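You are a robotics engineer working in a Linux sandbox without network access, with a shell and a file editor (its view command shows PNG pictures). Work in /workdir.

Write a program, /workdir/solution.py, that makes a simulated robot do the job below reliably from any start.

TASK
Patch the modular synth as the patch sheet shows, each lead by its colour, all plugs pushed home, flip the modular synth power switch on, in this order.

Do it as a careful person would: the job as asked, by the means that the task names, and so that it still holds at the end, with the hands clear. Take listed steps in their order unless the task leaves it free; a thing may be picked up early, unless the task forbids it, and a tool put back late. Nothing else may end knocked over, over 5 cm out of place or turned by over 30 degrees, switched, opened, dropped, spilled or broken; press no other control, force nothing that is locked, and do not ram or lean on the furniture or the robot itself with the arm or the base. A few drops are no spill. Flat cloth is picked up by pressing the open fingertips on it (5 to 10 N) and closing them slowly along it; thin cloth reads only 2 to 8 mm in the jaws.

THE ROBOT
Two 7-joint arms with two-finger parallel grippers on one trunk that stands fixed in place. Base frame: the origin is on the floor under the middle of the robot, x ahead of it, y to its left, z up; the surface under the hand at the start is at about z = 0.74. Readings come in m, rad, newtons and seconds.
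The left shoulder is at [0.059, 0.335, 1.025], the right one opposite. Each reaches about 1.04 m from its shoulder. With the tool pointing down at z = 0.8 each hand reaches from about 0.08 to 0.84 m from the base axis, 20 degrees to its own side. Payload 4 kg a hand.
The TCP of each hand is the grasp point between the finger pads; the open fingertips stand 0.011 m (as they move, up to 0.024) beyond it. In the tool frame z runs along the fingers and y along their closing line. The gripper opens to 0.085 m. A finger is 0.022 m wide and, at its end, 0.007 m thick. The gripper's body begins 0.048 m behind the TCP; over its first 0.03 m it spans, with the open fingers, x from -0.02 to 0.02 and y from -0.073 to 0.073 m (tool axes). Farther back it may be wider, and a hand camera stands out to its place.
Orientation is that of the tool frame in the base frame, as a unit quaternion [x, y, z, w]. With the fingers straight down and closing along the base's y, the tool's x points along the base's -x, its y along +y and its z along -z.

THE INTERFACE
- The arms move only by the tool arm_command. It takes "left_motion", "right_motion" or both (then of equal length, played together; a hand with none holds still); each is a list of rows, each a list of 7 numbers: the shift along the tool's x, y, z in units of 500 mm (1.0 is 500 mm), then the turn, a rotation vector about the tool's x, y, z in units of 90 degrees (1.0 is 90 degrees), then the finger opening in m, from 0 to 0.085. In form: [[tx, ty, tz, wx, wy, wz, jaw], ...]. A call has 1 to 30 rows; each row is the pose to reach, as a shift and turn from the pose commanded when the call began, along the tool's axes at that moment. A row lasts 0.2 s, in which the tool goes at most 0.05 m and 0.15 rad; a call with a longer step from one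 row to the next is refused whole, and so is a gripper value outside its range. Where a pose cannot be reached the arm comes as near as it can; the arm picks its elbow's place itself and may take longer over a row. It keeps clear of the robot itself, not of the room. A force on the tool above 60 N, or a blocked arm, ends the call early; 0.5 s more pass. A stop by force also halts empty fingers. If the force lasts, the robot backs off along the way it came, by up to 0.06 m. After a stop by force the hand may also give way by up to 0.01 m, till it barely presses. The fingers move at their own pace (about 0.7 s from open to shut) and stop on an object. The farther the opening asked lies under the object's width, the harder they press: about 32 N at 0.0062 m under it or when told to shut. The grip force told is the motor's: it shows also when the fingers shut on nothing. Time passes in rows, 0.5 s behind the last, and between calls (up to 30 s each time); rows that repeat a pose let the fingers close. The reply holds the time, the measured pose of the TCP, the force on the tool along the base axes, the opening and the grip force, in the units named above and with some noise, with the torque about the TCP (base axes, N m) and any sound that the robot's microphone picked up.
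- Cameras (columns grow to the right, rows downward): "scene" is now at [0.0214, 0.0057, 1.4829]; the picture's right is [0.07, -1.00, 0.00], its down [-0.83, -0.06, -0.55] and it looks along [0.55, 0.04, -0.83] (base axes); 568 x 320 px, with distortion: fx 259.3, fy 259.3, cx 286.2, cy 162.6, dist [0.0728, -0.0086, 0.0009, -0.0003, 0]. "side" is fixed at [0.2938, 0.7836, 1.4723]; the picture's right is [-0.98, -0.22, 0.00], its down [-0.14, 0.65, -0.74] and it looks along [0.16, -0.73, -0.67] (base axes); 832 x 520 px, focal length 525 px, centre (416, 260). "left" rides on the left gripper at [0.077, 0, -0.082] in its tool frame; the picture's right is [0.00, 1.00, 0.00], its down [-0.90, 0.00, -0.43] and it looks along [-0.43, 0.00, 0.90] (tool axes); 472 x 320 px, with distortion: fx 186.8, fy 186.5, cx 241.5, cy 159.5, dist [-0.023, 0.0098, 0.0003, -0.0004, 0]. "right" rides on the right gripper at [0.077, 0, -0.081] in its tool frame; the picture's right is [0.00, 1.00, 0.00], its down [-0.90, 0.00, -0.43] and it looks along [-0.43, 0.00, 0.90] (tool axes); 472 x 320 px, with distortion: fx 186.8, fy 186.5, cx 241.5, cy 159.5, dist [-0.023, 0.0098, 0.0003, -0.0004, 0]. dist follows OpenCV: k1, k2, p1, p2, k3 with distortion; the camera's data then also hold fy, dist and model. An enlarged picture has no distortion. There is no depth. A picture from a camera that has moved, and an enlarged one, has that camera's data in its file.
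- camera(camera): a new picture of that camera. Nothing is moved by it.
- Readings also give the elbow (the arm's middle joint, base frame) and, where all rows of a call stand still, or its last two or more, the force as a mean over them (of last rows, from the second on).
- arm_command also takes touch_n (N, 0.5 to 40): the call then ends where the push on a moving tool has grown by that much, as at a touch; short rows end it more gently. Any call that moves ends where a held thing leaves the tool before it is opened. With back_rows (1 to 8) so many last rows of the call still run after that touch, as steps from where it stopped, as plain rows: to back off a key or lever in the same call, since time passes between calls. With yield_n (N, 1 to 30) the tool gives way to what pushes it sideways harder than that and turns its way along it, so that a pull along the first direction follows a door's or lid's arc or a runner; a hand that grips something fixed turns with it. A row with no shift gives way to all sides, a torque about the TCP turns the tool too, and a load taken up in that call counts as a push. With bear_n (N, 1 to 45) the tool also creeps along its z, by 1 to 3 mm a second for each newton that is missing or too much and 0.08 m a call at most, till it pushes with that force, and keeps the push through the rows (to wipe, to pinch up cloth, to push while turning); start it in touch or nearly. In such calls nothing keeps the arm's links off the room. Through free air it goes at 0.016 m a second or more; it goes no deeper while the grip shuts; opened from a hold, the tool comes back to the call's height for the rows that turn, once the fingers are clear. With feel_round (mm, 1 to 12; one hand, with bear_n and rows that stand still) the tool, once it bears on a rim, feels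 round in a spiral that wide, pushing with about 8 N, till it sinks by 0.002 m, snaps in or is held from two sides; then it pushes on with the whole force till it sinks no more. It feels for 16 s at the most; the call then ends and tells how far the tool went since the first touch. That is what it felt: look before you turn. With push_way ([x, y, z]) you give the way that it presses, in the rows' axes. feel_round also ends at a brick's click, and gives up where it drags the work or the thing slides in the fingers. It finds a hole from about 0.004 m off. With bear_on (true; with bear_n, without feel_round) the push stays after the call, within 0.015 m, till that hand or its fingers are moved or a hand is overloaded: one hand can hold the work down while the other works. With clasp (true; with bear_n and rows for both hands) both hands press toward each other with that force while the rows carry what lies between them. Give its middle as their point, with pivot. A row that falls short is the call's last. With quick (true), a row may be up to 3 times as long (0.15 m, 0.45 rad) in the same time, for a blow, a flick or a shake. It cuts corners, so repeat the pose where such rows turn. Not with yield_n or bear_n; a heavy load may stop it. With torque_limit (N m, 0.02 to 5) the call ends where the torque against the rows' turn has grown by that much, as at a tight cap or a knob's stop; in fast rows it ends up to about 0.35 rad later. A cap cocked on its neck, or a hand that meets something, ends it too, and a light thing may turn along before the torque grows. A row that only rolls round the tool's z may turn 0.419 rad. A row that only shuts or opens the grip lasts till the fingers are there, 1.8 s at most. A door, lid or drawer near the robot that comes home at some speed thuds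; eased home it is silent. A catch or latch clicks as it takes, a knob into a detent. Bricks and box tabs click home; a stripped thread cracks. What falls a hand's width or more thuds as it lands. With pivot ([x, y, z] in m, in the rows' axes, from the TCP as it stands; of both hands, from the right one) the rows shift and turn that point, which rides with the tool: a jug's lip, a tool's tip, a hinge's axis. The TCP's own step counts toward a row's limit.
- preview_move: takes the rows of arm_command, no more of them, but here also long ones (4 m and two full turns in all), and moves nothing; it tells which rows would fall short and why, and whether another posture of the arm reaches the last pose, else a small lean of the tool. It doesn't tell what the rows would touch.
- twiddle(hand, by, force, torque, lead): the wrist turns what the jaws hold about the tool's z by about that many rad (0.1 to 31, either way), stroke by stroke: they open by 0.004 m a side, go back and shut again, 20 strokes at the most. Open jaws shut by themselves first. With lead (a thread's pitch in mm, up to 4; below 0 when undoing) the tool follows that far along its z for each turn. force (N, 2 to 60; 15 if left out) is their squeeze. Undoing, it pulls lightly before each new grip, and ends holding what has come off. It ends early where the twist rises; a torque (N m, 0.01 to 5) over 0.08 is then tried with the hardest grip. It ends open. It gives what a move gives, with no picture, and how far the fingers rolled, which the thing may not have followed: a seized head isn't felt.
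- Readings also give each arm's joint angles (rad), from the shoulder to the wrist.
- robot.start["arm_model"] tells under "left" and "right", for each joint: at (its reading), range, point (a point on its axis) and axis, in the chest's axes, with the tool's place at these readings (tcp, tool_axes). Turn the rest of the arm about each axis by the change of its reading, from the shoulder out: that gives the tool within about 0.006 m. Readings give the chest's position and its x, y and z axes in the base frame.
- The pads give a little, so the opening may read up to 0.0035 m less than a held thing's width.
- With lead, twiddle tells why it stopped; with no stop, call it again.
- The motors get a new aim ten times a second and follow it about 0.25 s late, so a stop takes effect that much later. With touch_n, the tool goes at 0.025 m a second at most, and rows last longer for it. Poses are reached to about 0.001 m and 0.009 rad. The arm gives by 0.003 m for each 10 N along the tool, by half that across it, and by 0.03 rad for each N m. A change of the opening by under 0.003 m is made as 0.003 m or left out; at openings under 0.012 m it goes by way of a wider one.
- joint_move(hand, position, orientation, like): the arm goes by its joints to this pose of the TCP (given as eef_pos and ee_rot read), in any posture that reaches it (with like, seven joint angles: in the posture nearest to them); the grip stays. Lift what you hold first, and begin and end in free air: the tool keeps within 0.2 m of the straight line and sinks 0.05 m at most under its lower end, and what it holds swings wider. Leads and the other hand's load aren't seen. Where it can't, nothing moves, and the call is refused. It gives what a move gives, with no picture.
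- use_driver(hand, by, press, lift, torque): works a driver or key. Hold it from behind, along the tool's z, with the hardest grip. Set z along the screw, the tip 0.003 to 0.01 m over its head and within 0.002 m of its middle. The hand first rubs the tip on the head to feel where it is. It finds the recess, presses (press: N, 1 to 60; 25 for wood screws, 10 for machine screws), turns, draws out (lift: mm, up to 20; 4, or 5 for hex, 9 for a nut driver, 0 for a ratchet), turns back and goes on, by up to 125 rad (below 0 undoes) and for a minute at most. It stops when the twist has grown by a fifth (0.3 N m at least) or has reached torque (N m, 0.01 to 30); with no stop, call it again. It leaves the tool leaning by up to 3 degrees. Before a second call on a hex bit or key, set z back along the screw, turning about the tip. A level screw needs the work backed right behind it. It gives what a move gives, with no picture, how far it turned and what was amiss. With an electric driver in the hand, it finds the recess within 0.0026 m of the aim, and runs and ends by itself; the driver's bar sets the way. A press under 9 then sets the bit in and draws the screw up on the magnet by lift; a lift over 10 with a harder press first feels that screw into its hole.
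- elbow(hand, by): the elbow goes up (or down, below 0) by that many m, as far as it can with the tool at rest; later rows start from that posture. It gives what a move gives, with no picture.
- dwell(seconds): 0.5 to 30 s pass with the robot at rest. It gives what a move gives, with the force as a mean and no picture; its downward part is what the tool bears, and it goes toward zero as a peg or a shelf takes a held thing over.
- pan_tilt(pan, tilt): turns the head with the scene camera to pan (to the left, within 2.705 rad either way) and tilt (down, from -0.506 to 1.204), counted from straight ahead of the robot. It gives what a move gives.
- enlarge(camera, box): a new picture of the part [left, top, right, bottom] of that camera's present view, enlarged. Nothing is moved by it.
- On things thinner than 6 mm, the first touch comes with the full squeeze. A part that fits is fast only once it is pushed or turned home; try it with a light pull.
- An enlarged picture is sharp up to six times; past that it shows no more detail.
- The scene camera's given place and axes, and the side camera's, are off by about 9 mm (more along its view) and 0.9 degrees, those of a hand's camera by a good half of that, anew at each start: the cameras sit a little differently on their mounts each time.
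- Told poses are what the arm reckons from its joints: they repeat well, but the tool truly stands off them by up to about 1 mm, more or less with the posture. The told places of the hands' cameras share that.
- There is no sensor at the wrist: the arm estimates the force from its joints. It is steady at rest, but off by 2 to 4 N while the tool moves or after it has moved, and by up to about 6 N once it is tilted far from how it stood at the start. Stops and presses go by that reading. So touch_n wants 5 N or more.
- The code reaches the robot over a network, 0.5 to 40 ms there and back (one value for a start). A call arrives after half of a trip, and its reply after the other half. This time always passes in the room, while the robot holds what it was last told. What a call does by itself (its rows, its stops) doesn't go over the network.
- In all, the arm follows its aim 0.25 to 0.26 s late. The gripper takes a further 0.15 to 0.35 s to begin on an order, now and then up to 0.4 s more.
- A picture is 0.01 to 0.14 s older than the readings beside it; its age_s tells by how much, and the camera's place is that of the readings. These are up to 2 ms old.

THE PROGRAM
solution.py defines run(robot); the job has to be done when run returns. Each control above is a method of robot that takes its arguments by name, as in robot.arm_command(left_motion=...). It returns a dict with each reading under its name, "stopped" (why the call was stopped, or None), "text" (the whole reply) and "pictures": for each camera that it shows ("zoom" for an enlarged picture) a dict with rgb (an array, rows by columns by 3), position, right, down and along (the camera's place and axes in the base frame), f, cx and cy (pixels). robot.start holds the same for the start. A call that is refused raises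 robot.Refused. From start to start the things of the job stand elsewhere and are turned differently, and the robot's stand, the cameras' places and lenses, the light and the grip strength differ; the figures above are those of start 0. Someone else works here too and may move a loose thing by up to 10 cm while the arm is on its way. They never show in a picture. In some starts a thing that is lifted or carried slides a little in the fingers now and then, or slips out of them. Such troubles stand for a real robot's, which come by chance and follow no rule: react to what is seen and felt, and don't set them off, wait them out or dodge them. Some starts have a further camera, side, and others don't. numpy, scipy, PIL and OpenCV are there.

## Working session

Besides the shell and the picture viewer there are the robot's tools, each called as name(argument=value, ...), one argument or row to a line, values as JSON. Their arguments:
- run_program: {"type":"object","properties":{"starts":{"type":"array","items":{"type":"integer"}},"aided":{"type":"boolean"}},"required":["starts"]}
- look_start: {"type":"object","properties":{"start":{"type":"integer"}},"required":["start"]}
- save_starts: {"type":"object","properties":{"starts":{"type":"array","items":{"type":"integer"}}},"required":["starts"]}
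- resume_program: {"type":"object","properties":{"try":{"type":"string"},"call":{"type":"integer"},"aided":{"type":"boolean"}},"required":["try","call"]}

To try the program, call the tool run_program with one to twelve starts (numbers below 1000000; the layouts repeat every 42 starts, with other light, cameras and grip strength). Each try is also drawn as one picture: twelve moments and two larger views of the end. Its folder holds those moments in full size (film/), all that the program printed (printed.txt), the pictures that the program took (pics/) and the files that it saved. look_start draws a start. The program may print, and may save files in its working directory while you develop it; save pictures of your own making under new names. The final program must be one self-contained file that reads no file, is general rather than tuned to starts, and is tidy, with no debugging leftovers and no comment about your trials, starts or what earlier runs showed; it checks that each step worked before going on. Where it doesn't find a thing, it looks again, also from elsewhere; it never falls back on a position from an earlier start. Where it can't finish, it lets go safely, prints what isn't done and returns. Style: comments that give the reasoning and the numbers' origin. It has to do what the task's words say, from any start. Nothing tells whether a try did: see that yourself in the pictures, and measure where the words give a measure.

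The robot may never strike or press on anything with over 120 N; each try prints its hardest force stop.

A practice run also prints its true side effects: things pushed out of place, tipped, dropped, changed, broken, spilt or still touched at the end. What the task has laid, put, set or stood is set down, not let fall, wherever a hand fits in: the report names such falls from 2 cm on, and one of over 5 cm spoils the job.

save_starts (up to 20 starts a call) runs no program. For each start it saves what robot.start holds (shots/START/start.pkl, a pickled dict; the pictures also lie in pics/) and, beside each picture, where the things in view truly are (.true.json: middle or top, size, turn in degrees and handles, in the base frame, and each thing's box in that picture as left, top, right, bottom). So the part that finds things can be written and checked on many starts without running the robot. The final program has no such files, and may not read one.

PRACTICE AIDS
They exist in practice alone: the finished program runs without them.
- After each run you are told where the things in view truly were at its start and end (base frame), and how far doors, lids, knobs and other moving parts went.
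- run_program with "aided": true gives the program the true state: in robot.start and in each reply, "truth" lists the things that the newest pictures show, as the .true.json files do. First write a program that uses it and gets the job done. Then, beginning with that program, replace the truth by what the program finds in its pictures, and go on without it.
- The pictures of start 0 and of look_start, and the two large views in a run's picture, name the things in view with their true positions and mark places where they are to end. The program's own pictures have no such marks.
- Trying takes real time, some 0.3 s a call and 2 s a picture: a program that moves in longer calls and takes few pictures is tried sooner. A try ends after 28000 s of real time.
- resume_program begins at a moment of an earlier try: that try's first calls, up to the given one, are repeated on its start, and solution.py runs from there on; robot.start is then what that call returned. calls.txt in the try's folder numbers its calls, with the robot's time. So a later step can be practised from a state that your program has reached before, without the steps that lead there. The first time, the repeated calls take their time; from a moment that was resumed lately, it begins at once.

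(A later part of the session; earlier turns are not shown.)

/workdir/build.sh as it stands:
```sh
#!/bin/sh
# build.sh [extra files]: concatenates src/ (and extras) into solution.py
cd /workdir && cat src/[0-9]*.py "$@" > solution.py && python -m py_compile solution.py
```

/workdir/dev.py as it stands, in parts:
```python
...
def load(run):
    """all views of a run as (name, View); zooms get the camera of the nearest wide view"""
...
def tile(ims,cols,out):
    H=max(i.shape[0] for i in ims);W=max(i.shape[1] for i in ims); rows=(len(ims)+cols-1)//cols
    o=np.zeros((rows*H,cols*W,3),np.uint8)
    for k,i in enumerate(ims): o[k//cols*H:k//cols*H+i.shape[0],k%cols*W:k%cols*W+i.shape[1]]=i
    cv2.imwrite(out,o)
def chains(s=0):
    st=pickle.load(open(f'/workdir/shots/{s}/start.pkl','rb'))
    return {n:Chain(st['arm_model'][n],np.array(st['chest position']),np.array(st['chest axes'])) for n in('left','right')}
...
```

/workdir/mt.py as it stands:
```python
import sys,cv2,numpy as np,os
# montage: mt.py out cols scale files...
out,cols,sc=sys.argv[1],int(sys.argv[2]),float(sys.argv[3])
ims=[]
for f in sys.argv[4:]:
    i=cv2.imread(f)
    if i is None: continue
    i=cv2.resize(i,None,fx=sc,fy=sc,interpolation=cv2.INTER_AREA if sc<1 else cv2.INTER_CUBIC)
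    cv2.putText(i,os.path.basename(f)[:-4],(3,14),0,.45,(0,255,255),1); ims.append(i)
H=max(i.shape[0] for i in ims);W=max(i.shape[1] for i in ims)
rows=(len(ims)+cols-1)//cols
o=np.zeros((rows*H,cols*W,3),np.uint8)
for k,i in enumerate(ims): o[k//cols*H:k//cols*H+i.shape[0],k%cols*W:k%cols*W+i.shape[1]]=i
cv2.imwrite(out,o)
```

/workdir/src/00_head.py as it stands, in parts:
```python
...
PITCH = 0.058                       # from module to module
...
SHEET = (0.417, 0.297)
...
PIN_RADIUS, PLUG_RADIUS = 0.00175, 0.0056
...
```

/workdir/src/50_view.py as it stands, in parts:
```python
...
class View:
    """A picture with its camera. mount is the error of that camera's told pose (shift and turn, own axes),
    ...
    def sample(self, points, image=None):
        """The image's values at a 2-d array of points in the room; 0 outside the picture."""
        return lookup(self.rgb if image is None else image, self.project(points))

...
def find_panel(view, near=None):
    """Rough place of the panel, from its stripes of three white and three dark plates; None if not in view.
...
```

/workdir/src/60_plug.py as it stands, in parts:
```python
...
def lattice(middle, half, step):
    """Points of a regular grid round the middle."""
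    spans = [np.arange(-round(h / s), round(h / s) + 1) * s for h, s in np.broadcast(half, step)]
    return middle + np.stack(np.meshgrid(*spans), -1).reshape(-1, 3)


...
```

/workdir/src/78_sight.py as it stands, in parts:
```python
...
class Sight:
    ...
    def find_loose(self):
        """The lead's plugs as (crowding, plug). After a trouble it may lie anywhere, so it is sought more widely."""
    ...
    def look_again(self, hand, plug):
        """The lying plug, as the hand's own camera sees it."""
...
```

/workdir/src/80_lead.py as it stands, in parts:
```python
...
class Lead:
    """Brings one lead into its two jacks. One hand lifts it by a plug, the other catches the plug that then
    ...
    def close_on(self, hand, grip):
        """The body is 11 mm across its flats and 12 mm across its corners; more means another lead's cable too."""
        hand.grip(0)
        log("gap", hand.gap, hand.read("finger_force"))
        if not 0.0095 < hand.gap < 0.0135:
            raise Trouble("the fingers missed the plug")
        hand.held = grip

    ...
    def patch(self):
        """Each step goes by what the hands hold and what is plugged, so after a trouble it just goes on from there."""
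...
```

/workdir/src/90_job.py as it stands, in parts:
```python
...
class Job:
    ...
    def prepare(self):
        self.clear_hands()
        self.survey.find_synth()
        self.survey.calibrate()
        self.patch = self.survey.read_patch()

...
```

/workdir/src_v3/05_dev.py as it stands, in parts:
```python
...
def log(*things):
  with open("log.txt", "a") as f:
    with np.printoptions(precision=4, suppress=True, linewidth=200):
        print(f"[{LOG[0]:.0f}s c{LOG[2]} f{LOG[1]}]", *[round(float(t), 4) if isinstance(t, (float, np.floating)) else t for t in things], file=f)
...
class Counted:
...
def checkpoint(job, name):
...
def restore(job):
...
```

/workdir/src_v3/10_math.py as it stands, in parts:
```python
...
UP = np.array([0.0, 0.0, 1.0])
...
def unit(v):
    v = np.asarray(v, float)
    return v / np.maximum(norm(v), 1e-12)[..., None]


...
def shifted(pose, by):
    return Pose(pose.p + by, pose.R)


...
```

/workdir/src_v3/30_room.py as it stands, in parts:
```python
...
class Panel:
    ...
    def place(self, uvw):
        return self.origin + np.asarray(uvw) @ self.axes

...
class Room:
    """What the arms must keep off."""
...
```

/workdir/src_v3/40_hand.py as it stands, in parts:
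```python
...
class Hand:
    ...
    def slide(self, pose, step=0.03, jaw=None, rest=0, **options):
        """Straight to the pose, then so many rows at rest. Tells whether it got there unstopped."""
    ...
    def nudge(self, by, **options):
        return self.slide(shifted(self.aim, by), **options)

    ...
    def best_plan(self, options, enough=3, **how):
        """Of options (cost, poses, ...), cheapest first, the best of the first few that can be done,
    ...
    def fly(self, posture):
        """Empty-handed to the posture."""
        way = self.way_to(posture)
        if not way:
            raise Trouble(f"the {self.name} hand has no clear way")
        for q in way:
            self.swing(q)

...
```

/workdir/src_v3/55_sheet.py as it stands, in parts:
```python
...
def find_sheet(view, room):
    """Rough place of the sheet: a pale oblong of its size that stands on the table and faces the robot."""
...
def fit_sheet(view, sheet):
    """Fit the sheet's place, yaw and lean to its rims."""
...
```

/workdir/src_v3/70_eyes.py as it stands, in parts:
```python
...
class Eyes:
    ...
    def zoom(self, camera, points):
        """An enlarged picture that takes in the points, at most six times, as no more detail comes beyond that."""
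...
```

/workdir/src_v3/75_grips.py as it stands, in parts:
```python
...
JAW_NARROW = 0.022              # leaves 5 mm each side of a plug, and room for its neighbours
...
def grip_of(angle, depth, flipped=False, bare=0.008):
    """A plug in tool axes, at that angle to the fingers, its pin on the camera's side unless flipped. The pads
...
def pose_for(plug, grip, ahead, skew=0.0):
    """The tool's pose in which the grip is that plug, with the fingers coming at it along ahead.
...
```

run_program(
  starts=[3,8,19,23,11,38],
)

```text
start 3: the program ran to its end; ended at 92 s after 50 calls; force stops 0; side effects: none; picture: runs/024_start3/film.png
truly, at the start (base frame, m): yellow patch lead middle [0.353, 0.203, 0.743]; yellow plug middle [0.353, 0.377, 0.746], turned -5.0 degrees; yellow plug middle [0.352, 0.029, 0.746], turned -5.0 degrees; blue patch lead middle [0.384, -0.346, 0.743]; blue plug middle [0.357, -0.174, 0.746], turned 5.0 degrees; blue plug middle [0.411, -0.518, 0.746], turned 5.0 degrees; green patch lead middle [0.398, 0.181, 0.743]; green plug middle [0.414, 0.354, 0.746], turned -10.0 degrees; green plug middle [0.381, 0.008, 0.746], turned -9.0 degrees; red patch lead middle [0.375, -0.2, 0.743]; red plug middle [0.331, -0.032, 0.746], turned 10.0 degrees; red plug middle [0.419, -0.369, 0.746], turned 11.0 degrees; purple patch lead middle [0.678, 0.194, 0.743]; purple plug middle [0.736, 0.358, 0.746], turned -23.0 degrees; purple plug middle [0.621, 0.03, 0.746], turned -24.0 degrees; orange patch lead middle [0.609, -0.261, 0.743]
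truly, at the end (base frame, m): yellow patch lead middle [0.353, 0.203, 0.743]; yellow plug middle [0.353, 0.377, 0.746], turned -5.0 degrees; yellow plug middle [0.352, 0.029, 0.746], turned -5.0 degrees; blue patch lead middle [0.384, -0.346, 0.743]; blue plug middle [0.357, -0.174, 0.746], turned 5.0 degrees; blue plug middle [0.411, -0.518, 0.746], turned 5.0 degrees; green patch lead middle [0.398, 0.181, 0.743]; green plug middle [0.414, 0.354, 0.746], turned -10.0 degrees; green plug middle [0.381, 0.008, 0.746], turned -9.0 degrees; red patch lead middle [0.375, -0.2, 0.743]; red plug middle [0.331, -0.032, 0.746], turned 10.0 degrees; red plug middle [0.419, -0.369, 0.746], turned 11.0 degrees; purple patch lead middle [0.678, 0.194, 0.743]; purple plug middle [0.736, 0.358, 0.746], turned -23.0 degrees; purple plug middle [0.621, 0.03, 0.746], turned -24.0 degrees; orange patch lead middle [0.609, -0.261, 0.743]

start 8: the program ran to its end; ended at 93 s after 51 calls; force stops 0; side effects: none; picture: runs/024_start8/film.png
truly, at the start (base frame, m): yellow patch lead middle [0.335, 0.236, 0.743]; yellow plug middle [0.344, 0.409, 0.746], turned -8.0 degrees; yellow plug middle [0.326, 0.062, 0.746], turned -8.0 degrees; blue patch lead middle [0.331, -0.187, 0.743]; blue plug middle [0.329, -0.013, 0.746], turned -4.0 degrees; blue plug middle [0.333, -0.361, 0.746], turned -3.0 degrees; green patch lead middle [0.377, 0.213, 0.743]; green plug middle [0.391, 0.386, 0.746], turned -9.0 degrees; green plug middle [0.363, 0.039, 0.746], turned -8.0 degrees; red patch lead middle [0.389, -0.222, 0.743]; red plug middle [0.381, -0.048, 0.746], turned -1.0 degrees; red plug middle [0.398, -0.396, 0.746], turned -1.0 degrees; purple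 patch lead middle [0.631, 0.24, 0.743]; purple plug middle [0.625, 0.414, 0.746], turned -1.0 degrees; purple plug middle [0.639, 0.066, 0.746], turned -2.0 degrees; orange patch lead middle [0.687, -0.224, 0.743]
truly, at the end (base frame, m): yellow patch lead middle [0.335, 0.236, 0.743]; yellow plug middle [0.344, 0.409, 0.746], turned -8.0 degrees; yellow plug middle [0.326, 0.062, 0.746], turned -8.0 degrees; blue patch lead middle [0.331, -0.187, 0.743]; blue plug middle [0.329, -0.013, 0.746], turned -4.0 degrees; blue plug middle [0.333, -0.361, 0.746], turned -3.0 degrees; green patch lead middle [0.377, 0.213, 0.743]; green plug middle [0.391, 0.386, 0.746], turned -9.0 degrees; green plug middle [0.363, 0.039, 0.746], turned -8.0 degrees; red patch lead middle [0.389, -0.222, 0.743]; red plug middle [0.381, -0.048, 0.746], turned -1.0 degrees; red plug middle [0.398, -0.396, 0.746], turned -1.0 degrees; purple patch lead middle [0.631, 0.24, 0.743]; purple plug middle [0.625, 0.414, 0.746], turned -1.0 degrees; purple plug middle [0.639, 0.066, 0.746], turned -2.0 degrees; orange patch lead middle [0.687, -0.224, 0.743]

start 19: the program ran to its end; ended at 98 s after 55 calls; force stops 0; side effects: none; picture: runs/024_start19/film.png
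truly, at the start (base frame, m): yellow patch lead middle [0.243, 0.12, 0.743]; yellow plug middle [0.25, 0.294, 0.746], turned -7.0 degrees; yellow plug middle [0.236, -0.053, 0.746], turned -7.0 degrees; blue patch lead middle [0.239, -0.316, 0.743]; blue plug middle [0.251, -0.142, 0.746], turned -8.0 degrees; blue plug middle [0.227, -0.489, 0.746], turned -8.0 degrees; green patch lead middle [0.276, 0.145, 0.743]; green plug middle [0.286, 0.319, 0.746], turned -8.0 degrees; green plug middle [0.264, -0.028, 0.746], turned -7.0 degrees; red patch lead middle [0.282, -0.307, 0.743]; red plug middle [0.282, -0.133, 0.746], turned -4.0 degrees; red plug middle [0.282, -0.481, 0.746], turned -3.0 degrees; purple patch lead middle [0.492, 0.126, 0.743]; purple plug middle [0.464, 0.297, 0.746], turned 6.0 degrees; purple plug middle [0.522, -0.046, 0.746], turned 5.0 degrees; orange patch lead middle [0.602, -0.277, 0.743]
truly, at the end (base frame, m): yellow patch lead middle [0.243, 0.12, 0.743]; yellow plug middle [0.25, 0.294, 0.746], turned -7.0 degrees; yellow plug middle [0.236, -0.053, 0.746], turned -7.0 degrees; blue patch lead middle [0.239, -0.316, 0.743]; blue plug middle [0.251, -0.142, 0.746], turned -8.0 degrees; blue plug middle [0.227, -0.489, 0.746], turned -8.0 degrees; green patch lead middle [0.276, 0.145, 0.743]; green plug middle [0.286, 0.319, 0.746], turned -8.0 degrees; green plug middle [0.264, -0.028, 0.746], turned -7.0 degrees; red patch lead middle [0.282, -0.307, 0.743]; red plug middle [0.282, -0.133, 0.746], turned -4.0 degrees; red plug middle [0.282, -0.481, 0.746], turned -3.0 degrees; purple patch lead middle [0.492, 0.126, 0.743]; purple plug middle [0.464, 0.297, 0.746], turned 6.0 degrees; purple plug middle [0.522, -0.046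, 0.746], turned 5.0 degrees; orange patch lead middle [0.602, -0.277, 0.743]

start 23: the program ran to its end; ended at 92 s after 52 calls; force stops 0; side effects: none; picture: runs/024_start23/film.png
truly, at the start (base frame, m): yellow patch lead middle [0.345, 0.187, 0.743]; yellow plug middle [0.354, 0.361, 0.746], turned -7.0 degrees; yellow plug middle [0.337, 0.014, 0.746], turned -7.0 degrees; blue patch lead middle [0.372, -0.314, 0.744]; blue plug middle [0.315, -0.151, 0.746], turned -78.0 degrees; blue plug middle [0.429, -0.478, 0.746], turned 14.0 degrees; green patch lead middle [0.389, 0.202, 0.743]; green plug middle [0.4, 0.376, 0.746], turned -8.0 degrees; green plug middle [0.378, 0.028, 0.746], turned -7.0 degrees; red patch lead middle [0.362, -0.242, 0.743]; red plug middle [0.36, -0.07, 0.746], turned 1.0 degrees; red plug middle [0.365, -0.414, 0.746], turned 4.0 degrees; purple patch lead middle [0.645, 0.165, 0.743]; purple plug middle [0.641, 0.338, 0.746], turned -2.0 degrees; purple plug middle [0.65, -0.01, 0.746], turned -3.0 degrees; orange patch lead middle [0.623, -0.303, 0.743]
truly, at the end (base frame, m): yellow patch lead middle [0.345, 0.187, 0.743]; yellow plug middle [0.354, 0.361, 0.746], turned -7.0 degrees; yellow plug middle [0.337, 0.014, 0.746], turned -7.0 degrees; blue patch lead middle [0.372, -0.314, 0.744]; blue plug middle [0.315, -0.151, 0.746], turned -78.0 degrees; blue plug middle [0.429, -0.478, 0.746], turned 14.0 degrees; green patch lead middle [0.389, 0.202, 0.743]; green plug middle [0.4, 0.376, 0.746], turned -8.0 degrees; green plug middle [0.378, 0.028, 0.746], turned -7.0 degrees; red patch lead middle [0.362, -0.242, 0.743]; red plug middle [0.36, -0.07, 0.746], turned 1.0 degrees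; red plug middle [0.365, -0.414, 0.746], turned 4.0 degrees; purple patch lead middle [0.645, 0.165, 0.743]; purple plug middle [0.641, 0.338, 0.746], turned -2.0 degrees; purple plug middle [0.65, -0.01, 0.746], turned -3.0 degrees; orange patch lead middle [0.623, -0.303, 0.743]

start 11: the program ran to its end; ended at 91 s after 51 calls; force stops 0; side effects: none; picture: runs/024_start11/film.png
truly, at the start (base frame, m): yellow patch lead middle [0.295, 0.119, 0.743]; yellow plug middle [0.296, 0.293, 0.746], turned -5.0 degrees; yellow plug middle [0.295, -0.055, 0.746], turned -5.0 degrees; blue patch lead middle [0.279, -0.306, 0.743]; blue plug middle [0.276, -0.132, 0.746], turned -4.0 degrees; blue plug middle [0.281, -0.48, 0.746], turned -3.0 degrees; green patch lead middle [0.345, 0.106, 0.743]; green plug middle [0.355, 0.28, 0.746], turned -8.0 degrees; green plug middle [0.333, -0.068, 0.746], turned -7.0 degrees; red patch lead middle [0.331, -0.329, 0.743]; red plug middle [0.34, -0.155, 0.746], turned -7.0 degrees; red plug middle [0.322, -0.502, 0.746], turned -6.0 degrees; purple patch lead middle [0.64, 0.1, 0.743]; purple plug middle [0.692, 0.264, 0.746], turned -16.0 degrees; purple plug middle [0.591, -0.066, 0.746], turned -16.0 degrees; orange patch lead middle [0.619, -0.304, 0.743]
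truly, at the end (base frame, m): yellow patch lead middle [0.295, 0.119, 0.743]; yellow plug middle [0.296, 0.293, 0.746], turned -5.0 degrees; yellow plug middle [0.295, -0.055, 0.746], turned -5.0 degrees; blue patch lead middle [0.279, -0.306, 0.743]; blue plug middle [0.276, -0.132, 0.746], turned -4.0 degrees; blue plug middle [0.281, -0.48, 0.746], turned -3.0 degrees; green patch lead middle [0.345, 0.106, 0.743]; green plug middle [0.355, 0.28, 0.746], turned -8.0 degrees; green plug middle [0.333, -0.068, 0.746], turned -7.0 degrees; red patch lead middle [0.331, -0.329, 0.743]; red plug middle [0.34, -0.155, 0.746], turned -7.0 degrees; red plug middle [0.322, -0.502, 0.746], turned -6.0 degrees; purple patch lead middle [0.64, 0.1, 0.743]; purple plug middle [0.692, 0.264, 0.746], turned -16.0 degrees; purple plug middle [0.591, -0.066, 0.746], turned -16.0 degrees; orange patch lead middle [0.619, -0.304, 0.743]

start 38: the program ran to its end; ended at 91 s after 51 calls; force stops 0; side effects: none; picture: runs/024_start38/film.png
truly, at the start (base frame, m): yellow patch lead middle [0.332, 0.301, 0.743]; yellow plug middle [0.368, 0.472, 0.746], turned -17.0 degrees; yellow plug middle [0.295, 0.131, 0.746], turned -17.0 degrees; blue patch lead middle [0.29, -0.216, 0.743]; blue plug middle [0.3, -0.042, 0.746], turned -8.0 degrees; blue plug middle [0.278, -0.39, 0.746], turned -8.0 degrees; green patch lead middle [0.292, 0.231, 0.743]; green plug middle [0.306, 0.404, 0.746], turned -9.0 degrees; green plug middle [0.278, 0.057, 0.746], turned -8.0 degrees; red patch lead middle [0.323, -0.102, 0.743]; red plug middle [0.329, 0.072, 0.746], turned -6.0 degrees; red plug middle [0.316, -0.276, 0.746], turned -6.0 degrees; purple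 patch lead middle [0.693, 0.206, 0.744]; purple plug middle [0.722, 0.376, 0.746], turned -14.0 degrees; purple plug middle [0.663, 0.034, 0.746], turned 170.0 degrees; orange patch lead middle [0.592, -0.126, 0.743]
truly, at the end (base frame, m): yellow patch lead middle [0.332, 0.301, 0.743]; yellow plug middle [0.368, 0.472, 0.746], turned -17.0 degrees; yellow plug middle [0.295, 0.131, 0.746], turned -17.0 degrees; blue patch lead middle [0.29, -0.216, 0.743]; blue plug middle [0.3, -0.042, 0.746], turned -8.0 degrees; blue plug middle [0.278, -0.39, 0.746], turned -8.0 degrees; green patch lead middle [0.292, 0.231, 0.743]; green plug middle [0.306, 0.404, 0.746], turned -9.0 degrees; green plug middle [0.278, 0.057, 0.746], turned -8.0 degrees; red patch lead middle [0.323, -0.102, 0.743]; red plug middle [0.329, 0.072, 0.746], turned -6.0 degrees; red plug middle [0.316, -0.276, 0.746], turned -6.0 degrees; purple patch lead middle [0.693, 0.206, 0.744]; purple plug middle [0.722, 0.376, 0.746], turned -14.0 degrees; purple plug middle [0.663, 0.034, 0.746], turned 170.0 degrees; orange patch lead middle [0.592, -0.126, 0.743]
```

```bash
cd /workdir && F=""; for s in 3 8 19; do F="$F $(ls runs/024_start$s/pics/*zoom.png | tail -5 | sed -n '1p;3p;4p;5p')"; done; python mt.py v/a.png 4 0.9 $F; python -c "
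import cv2; i=cv2.imread('v/a.png'); print(i.shape); k=1700/i.shape[1]; cv2.imwrite('v/a.png',cv2.resize(i,None,fx=k,fy=k,interpolation=cv2.INTER_AREA))"; grep -h "corner\|cannot\|no clear" runs/024_start*/log.txt | cut -c1-150
```

```text
(1404, 2996, 3)
[74s c38 f0] corner [0.6824 0.2112 0.7557] [[-0.0623 -0.9981  0.    ]
[73s c38 f0] corner [ 0.6498 -0.0102  0.7545] [[ 0.1545 -0.988   0.    ]
[72s c38 f0] corner [0.7242 0.1783 0.7535] [[ 0.091  -0.9959  0.    ]
[73s c38 f0] corner [0.8085 0.2125 0.7544] [[-0.1375 -0.9905  0.    ]
[73s c38 f0] corner [0.6977 0.3125 0.7557] [[ 0.0745 -0.9972  0.    ]
[74s c38 f0] corner [0.7159 0.1022 0.754 ] [[ 0.2107 -0.9775  0.    ]
```

View /workdir/v/a.png

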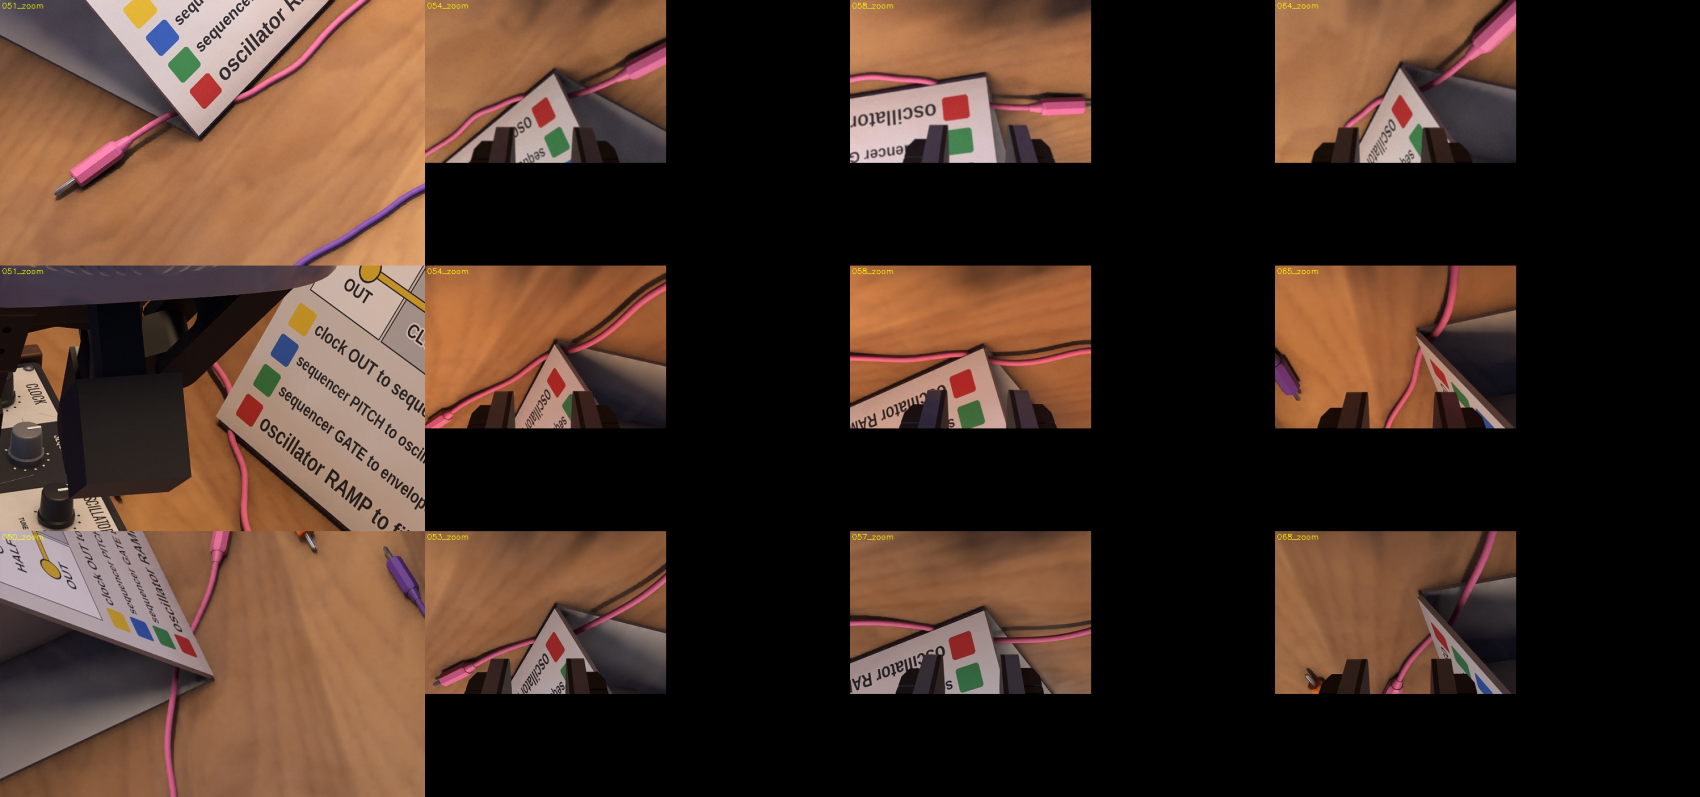

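```bash
cd /workdir && python - <<'EOF'
import cv2,glob,numpy as np
ims=[]
for s,ks in ((3,(0,4)),(8,(3,4)),(19,(0,4)),(23,(0,4)),(11,(0,3,4)),(38,(3,4))):
    F=sorted(glob.glob(f'runs/024_start{s}/pics/*zoom.png'))[-5:]
    for k in ks:
        im=cv2.imread(F[k]); H,W=im.shape[:2]; h=int(H*.4); im=im[H//2-h:H//2+h,W//2-h:W//2+h]
        im=cv2.resize(im,(420,420),interpolation=cv2.INTER_CUBIC); im=(255*(im/255)**.7).astype(np.uint8); cv2.putText(im,f'{s} {k}',(5,20),0,.6,(0,255,0),2); ims.append(im)
ims=ims[:12]
cv2.imwrite('v/a.png',np.vstack([np.hstack(ims[i:i+4]) for i in(0,4,8)]))
EOF
```

```text
(no output)
```

View /workdir/v/a.png

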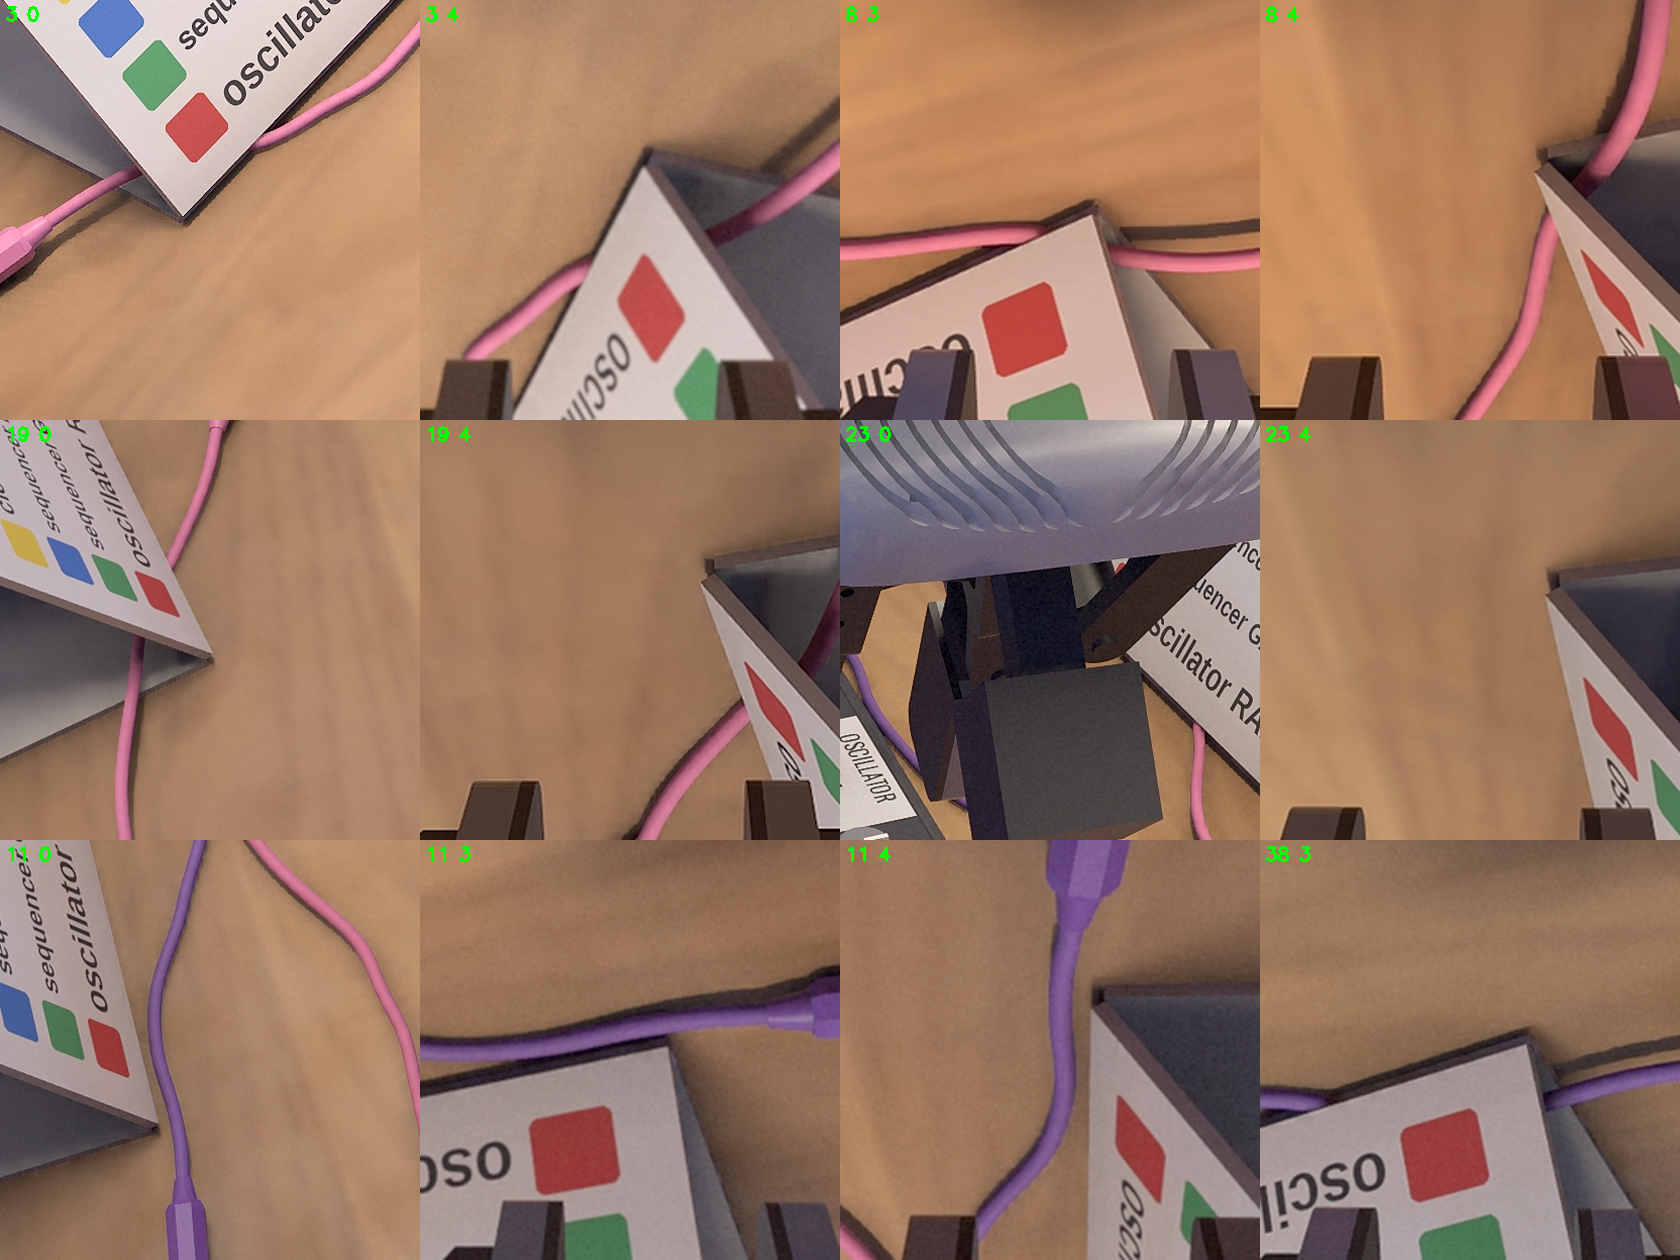

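```bash
cd /workdir && export OMP_NUM_THREADS=1; grep -n "loose" runs/023_start3/log.txt | tail -3 | cut -c1-250; cat > t39.py <<'EOF'
from dev import *
# plug places of the rear leads + sheet, from start pictures
import multiprocessing as mp
class J: pass
def job(s):
    st=pickle.load(open(f'shots/{s}/start.pkl','rb')); out=[]
    for cam in ('scene',):
        v=View(st['pictures'][cam],cam,np.zeros(6)); room=Room(); P=room.panel=find_panel(v)
        pts=P.place([[(c * PITCH + u, w, 0) for u in (-0.022, 0.022) for w in np.linspace(-0.07, 0.07, 15)] for c in (-2, 0, 2)])
        v.white=np.median(v.sample(pts).reshape(-1,3),0).astype(np.float32)
        foot,axes=fit_sheet(v,find_sheet(v,room))
        g=np.stack(np.meshgrid(np.arange(-.5,.5,.002),np.arange(.25,-.3,-.002)),-1)
        front=unit(axes[2]*[1,1,0]); pts=foot*[1,1,0]+[0,0,room.table+.003]+g[...,:1]*axes[0]-g[...,1:]*front
        im=v.sample(pts)[...,::-1].copy(); cv2.line(im,(146,125),(354,125),(0,255,0),1); cv2.putText(im,str(s),(5,20),0,.6,(255,255,255),2)
    return im[50:230,:420]
with mp.Pool(2) as Q: tile(Q.map(job,range(42)),4,'v/a.png')
EOF
python t39.py
```

```text
697:[1351s c1297 f257] loose [(0.85, 0.03, array([0.821 , 0.1756, 0.7458])), (0.97, 0.24, array([ 0.7258, -0.0655,  0.7458]))]
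710:[1364s c1317 f265] loose [(0.58, 0.0, array([0.6886, 0.1019, 0.8915])), (0.97, 0.24, array([ 0.7258, -0.0655,  0.7458]))]
722:[1397s c1344 f270] loose [(0.85, 0.03, array([0.8211, 0.1756, 0.7458])), (0.97, 0.24, array([ 0.7259, -0.0655,  0.7458]))]
```

View /workdir/v/a.png

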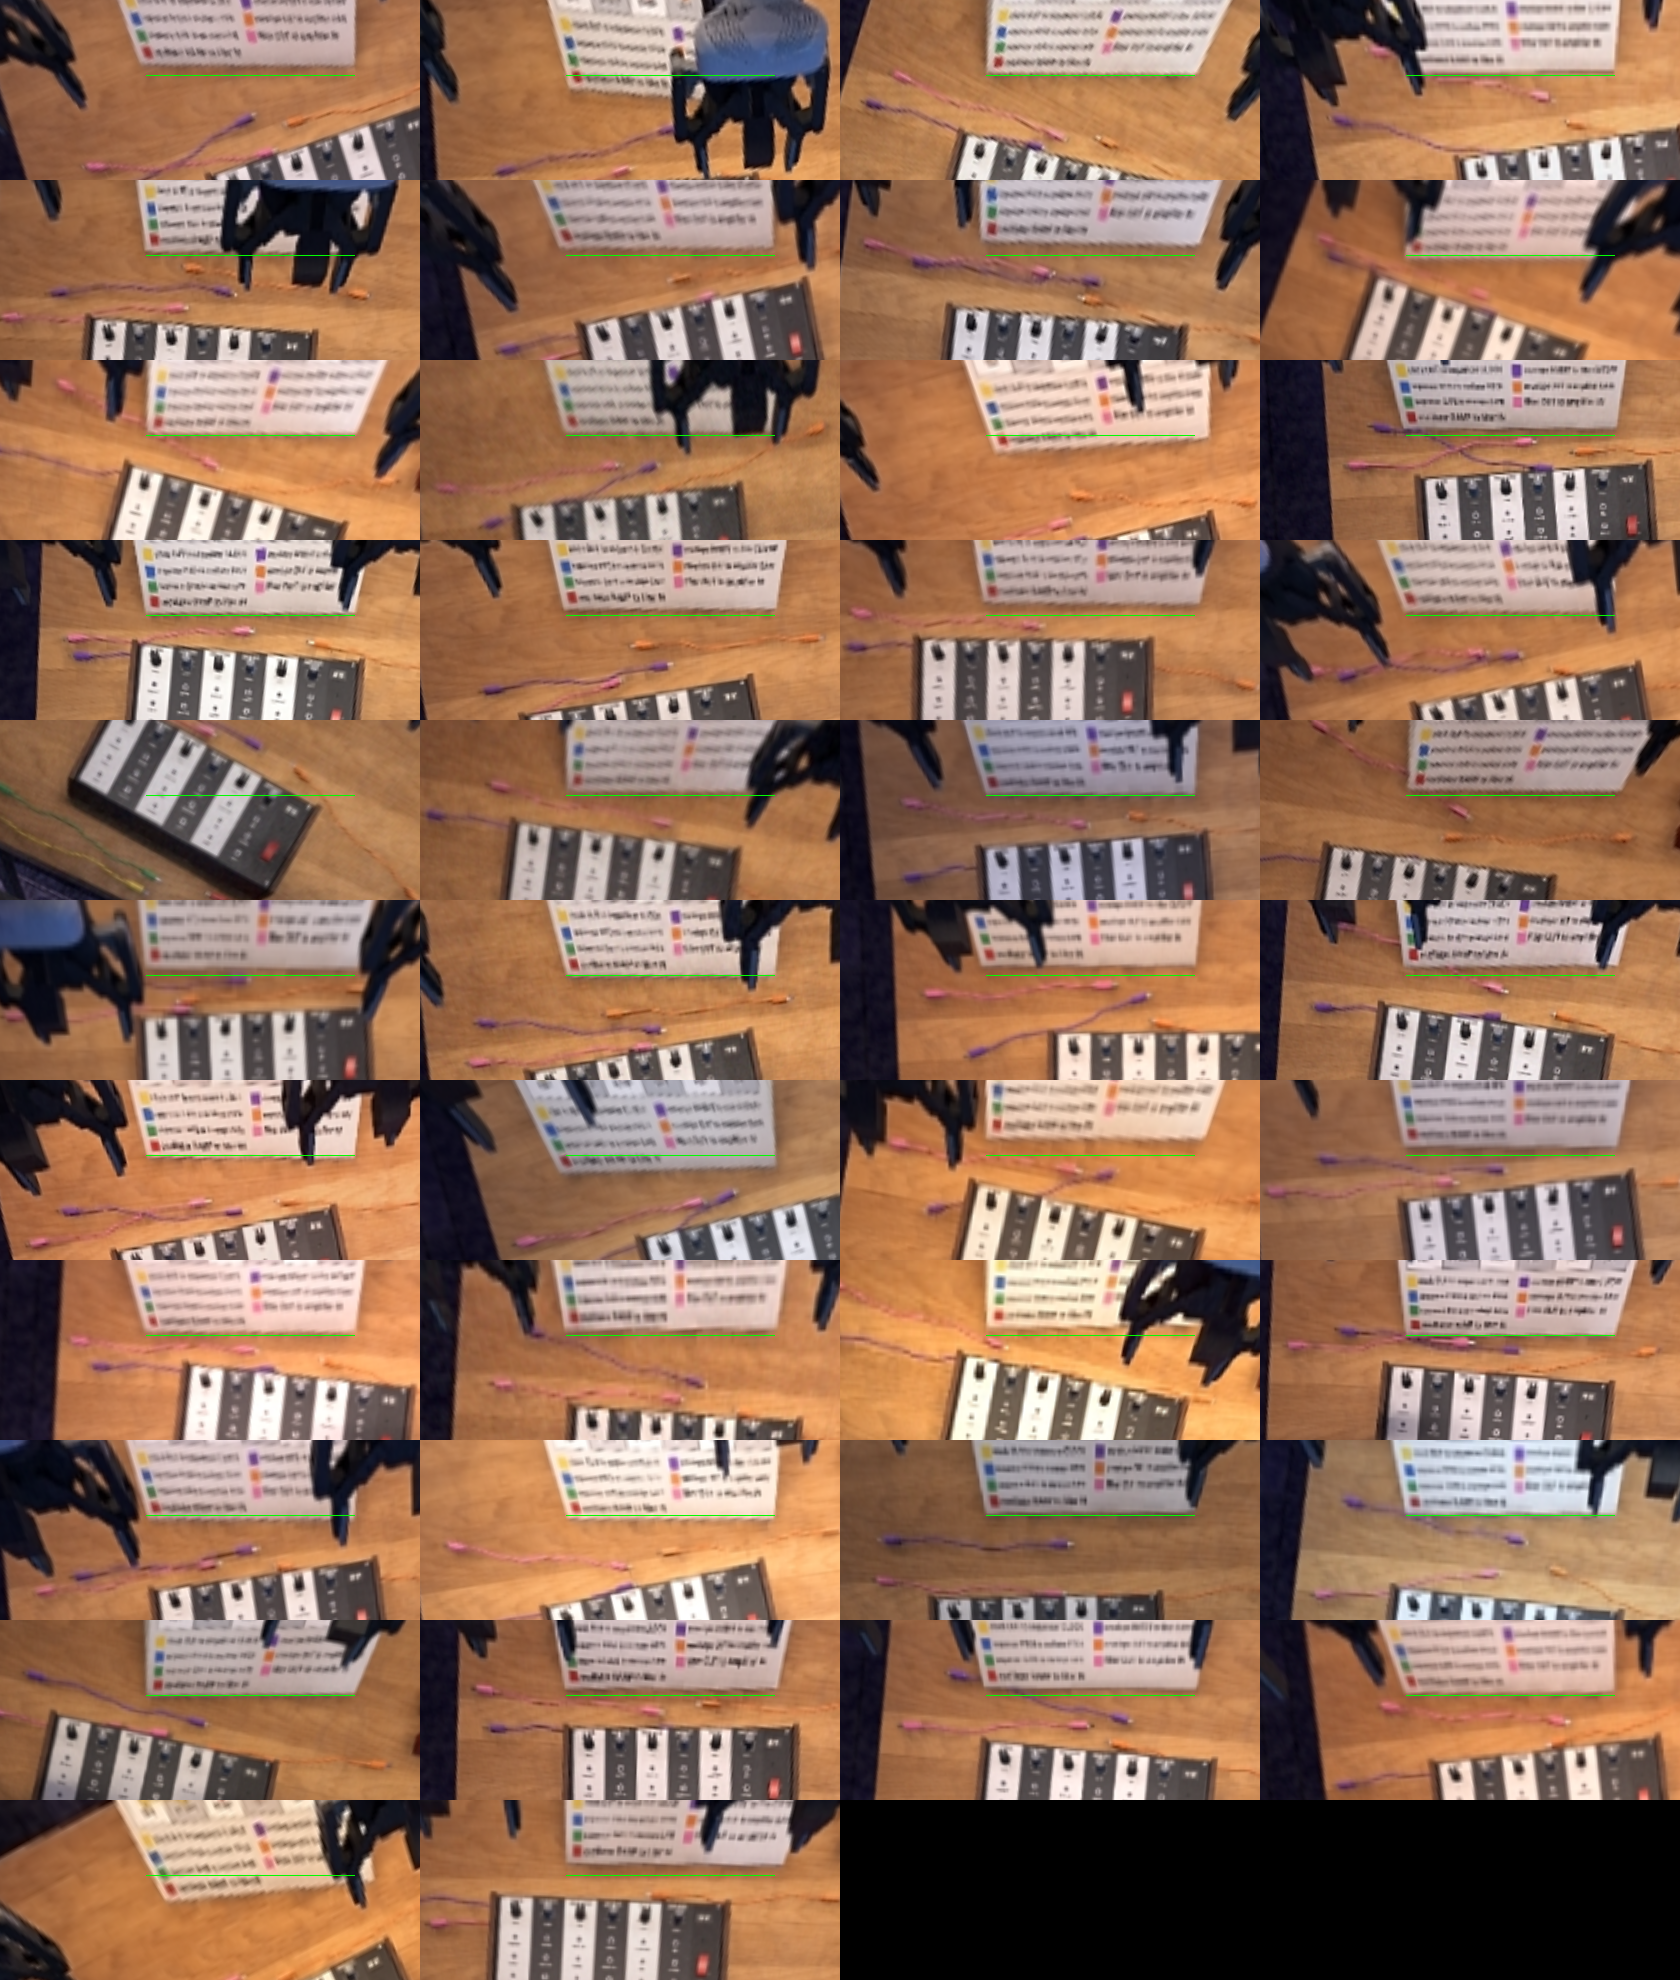

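```bash
cd /workdir && export OMP_NUM_THREADS=1 && cat > x7.py <<'EOF'
def run(robot):
    robot = Counted(robot); job = Job(robot)
    if not restore(job): job.prepare()
    checkpoint(job,"prepared")
    foot, axes = job.room.sheet; corner = foot - SHEET[0]/2*axes[0]
    L = Lead(job,"pink",job.patch["pink"]); found = L.sight.find_loose()
    plug = max((p for _,p in found), key=lambda p:p.foot[1]); h = job.hands["left"]
    log("outer", plug, corner)
    opts=[]
    for degrees,flipped in ((90,0),(90,1),(65,0),(65,1)):
        for skew in (0,-.3,.3,-.55,.55):
            grip=grip_of(np.radians(degrees), PLUG_RADIUS-0.001, flipped); pose=pose_for(plug,grip,-UP,skew)
            opts.append((abs(skew)*5+flipped,[shifted(pose,.09*UP),pose,shifted(pose,.01*UP),shifted(pose,.01*UP-.1*axes[0])],grip,skew))
    c,post,(_,poses,grip,skew)=h.best_plan(opts)
    log("plan",c,grip,skew)
    h.grip(JAW_NARROW+.022*abs(skew)); h.fly(post[0])
    for height in (0.03, 0.012):
        plug = L.sight.look_again(h, plug); pose = pose_for(plug, grip, -UP, skew); h.slide(shifted(pose, height*UP))
    h.nudge(-0.017*UP, touch_n=5); h.nudge(.0015*UP); L.close_on(h,grip); h.nudge(.008*UP,rest=3)
    checkpoint(job,"gripped")
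    box=lattice(corner+.02*axes[0],(.1,.2,.02),.02)
    for k in range(8):
        job.eyes.zoom("scene",box); log("pull",k,h.force,h.gap)
        h.nudge(-.02*axes[0],step=.005,rest=3)
    job.eyes.zoom("scene",box)
EOF
./build.sh x7.py
```

```text
(no output)
```

run_program(
  starts=[8,23],
)

```text
start 8: the program ran to its end; ended at 112 s after 74 calls; force stops 0; side effects: ms pink a is still touched; picture: runs/025_start8/film.png
truly, at the start (base frame, m): yellow patch lead middle [0.335, 0.236, 0.743]; yellow plug middle [0.344, 0.409, 0.746], turned -8.0 degrees; yellow plug middle [0.326, 0.062, 0.746], turned -8.0 degrees; blue patch lead middle [0.331, -0.187, 0.743]; blue plug middle [0.329, -0.013, 0.746], turned -4.0 degrees; blue plug middle [0.333, -0.361, 0.746], turned -3.0 degrees; green patch lead middle [0.377, 0.213, 0.743]; green plug middle [0.391, 0.386, 0.746], turned -9.0 degrees; green plug middle [0.363, 0.039, 0.746], turned -8.0 degrees; red patch lead middle [0.389, -0.222, 0.743]; red plug middle [0.381, -0.048, 0.746], turned -1.0 degrees; red plug middle [0.398, -0.396, 0.746], turned -1.0 degrees; purple patch lead middle [0.631, 0.24, 0.743]; purple plug middle [0.625, 0.414, 0.746], turned -1.0 degrees; purple plug middle [0.639, 0.066, 0.746], turned -2.0 degrees; orange patch lead middle [0.687, -0.224, 0.743]
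truly, at the end (base frame, m): yellow patch lead middle [0.335, 0.236, 0.743]; yellow plug middle [0.344, 0.409, 0.746], turned -8.0 degrees; yellow plug middle [0.326, 0.062, 0.746], turned -8.0 degrees; blue patch lead middle [0.331, -0.187, 0.743]; blue plug middle [0.329, -0.013, 0.746], turned -4.0 degrees; blue plug middle [0.333, -0.361, 0.746], turned -3.0 degrees; green patch lead middle [0.377, 0.213, 0.743]; green plug middle [0.391, 0.386, 0.746], turned -9.0 degrees; green plug middle [0.363, 0.039, 0.746], turned -8.0 degrees; red patch lead middle [0.389, -0.222, 0.743]; red plug middle [0.381, -0.048, 0.746], turned -1.0 degrees; red plug middle [0.398, -0.396, 0.746], turned -1.0 degrees; purple patch lead middle [0.631, 0.24, 0.743]; purple plug middle [0.625, 0.414, 0.746], turned -1.0 degrees; purple plug middle [0.639, 0.066, 0.746], turned -2.0 degrees; orange patch lead middle [0.687, -0.224, 0.743]

start 23: the program ran to its end; ended at 108 s after 74 calls; force stops 0; side effects: ms pink a is still touched; picture: runs/025_start23/film.png
truly, at the start (base frame, m): yellow patch lead middle [0.345, 0.187, 0.743]; yellow plug middle [0.354, 0.361, 0.746], turned -7.0 degrees; yellow plug middle [0.337, 0.014, 0.746], turned -7.0 degrees; blue patch lead middle [0.372, -0.314, 0.744]; blue plug middle [0.315, -0.151, 0.746], turned -78.0 degrees; blue plug middle [0.429, -0.478, 0.746], turned 14.0 degrees; green patch lead middle [0.389, 0.202, 0.743]; green plug middle [0.4, 0.376, 0.746], turned -8.0 degrees; green plug middle [0.378, 0.028, 0.746], turned -7.0 degrees; red patch lead middle [0.362, -0.242, 0.743]; red plug middle [0.36, -0.07, 0.746], turned 1.0 degrees; red plug middle [0.365, -0.414, 0.746], turned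 4.0 degrees; purple patch lead middle [0.645, 0.165, 0.743]; purple plug middle [0.641, 0.338, 0.746], turned -2.0 degrees; purple plug middle [0.65, -0.01, 0.746], turned -3.0 degrees; orange patch lead middle [0.623, -0.303, 0.743]
truly, at the end (base frame, m): yellow patch lead middle [0.345, 0.187, 0.743]; yellow plug middle [0.354, 0.361, 0.746], turned -7.0 degrees; yellow plug middle [0.337, 0.014, 0.746], turned -7.0 degrees; blue patch lead middle [0.372, -0.314, 0.744]; blue plug middle [0.315, -0.151, 0.746], turned -78.0 degrees; blue plug middle [0.429, -0.478, 0.746], turned 14.0 degrees; green patch lead middle [0.389, 0.202, 0.743]; green plug middle [0.4, 0.376, 0.746], turned -8.0 degrees; green plug middle [0.378, 0.028, 0.746], turned -7.0 degrees; red patch lead middle [0.362, -0.242, 0.743]; red plug middle [0.36, -0.07, 0.746], turned 1.0 degrees; red plug middle [0.365, -0.414, 0.746], turned 4.0 degrees; purple patch lead middle [0.645, 0.165, 0.743]; purple plug middle [0.641, 0.338, 0.746], turned -2.0 degrees; purple plug middle [0.65, -0.01, 0.746], turned -3.0 degrees; orange patch lead middle [0.623, -0.303, 0.743]
```

```bash
cd /workdir && for s in 8 23; do grep "outer\|plan\|pull\|gap" runs/025_start$s/log.txt | cut -c1-170; done; F=""; for s in 8 23; do F="$F $(ls runs/025_start$s/pics/*zoom.png | tail -9 | sed -n '1p;2p;3p;5p;7p;9p')"; done; python mt.py v/a.png 3 0.98 $F
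```

```text
[74s c46 f0] outer Plug(foot=array([0.7846, 0.2996, 0.7452]), axis=array([0.1603, 0.9871, 0.0002])) [0.7162 0.1023 0.7539]
[74s c46 f0] plan 2.3089 Plug(foot=array([0.0163, 0.    , 0.0321]), axis=array([0.9063, 0.    , 0.4226])) 0.3
[93s c56 f0] gap 0.0111 29.2
[94s c58 f0] pull 0 [ 0.4  0.3 -1.1] 0.0111
[96s c60 f0] pull 1 [ 0.3 -0.7 -1.3] 0.0111
[99s c62 f0] pull 2 [ 0.2 -1.4 -1.4] 0.0111
[101s c64 f0] pull 3 [ 0.3 -1.9 -1.4] 0.0111
[103s c66 f0] pull 4 [ 1.  -1.1 -1.1] 0.0111
[105s c68 f0] pull 5 [ 1.  -0.8 -1.4] 0.0111
[107s c70 f0] pull 6 [ 1.3 -0.5 -1.8] 0.0111
[109s c72 f0] pull 7 [ 0.9  0.6 -0.5] 0.0111
[72s c46 f0] outer Plug(foot=array([0.8074, 0.332 , 0.7449]), axis=array([0.1741, 0.9847, 0.0003])) [0.7248 0.1782 0.7537]
[72s c46 f0] plan 2.5669 Plug(foot=array([0.0163, 0.    , 0.0321]), axis=array([0.9063, 0.    , 0.4226])) 0.3
[92s c56 f0] gap 0.0115 40.6
[93s c58 f0] pull 0 [-1.2 -0.4 -0.7] 0.0115
[95s c60 f0] pull 1 [-0.9  0.1 -0.5] 0.0115
[97s c62 f0] pull 2 [-1.7 -1.  -0.7] 0.0115
[99s c64 f0] pull 3 [-1.5 -0.2 -2. ] 0.0115
[101s c66 f0] pull 4 [-1.7 -0.5 -0.6] 0.0115
[103s c68 f0] pull 5 [-2.1 -1.2 -0.7] 0.0115
[104s c70 f0] pull 6 [-2.6 -1.1 -1.1] 0.0115
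[106s c72 f0] pull 7 [-1.6 -1.5 -1.1] 0.0115
```

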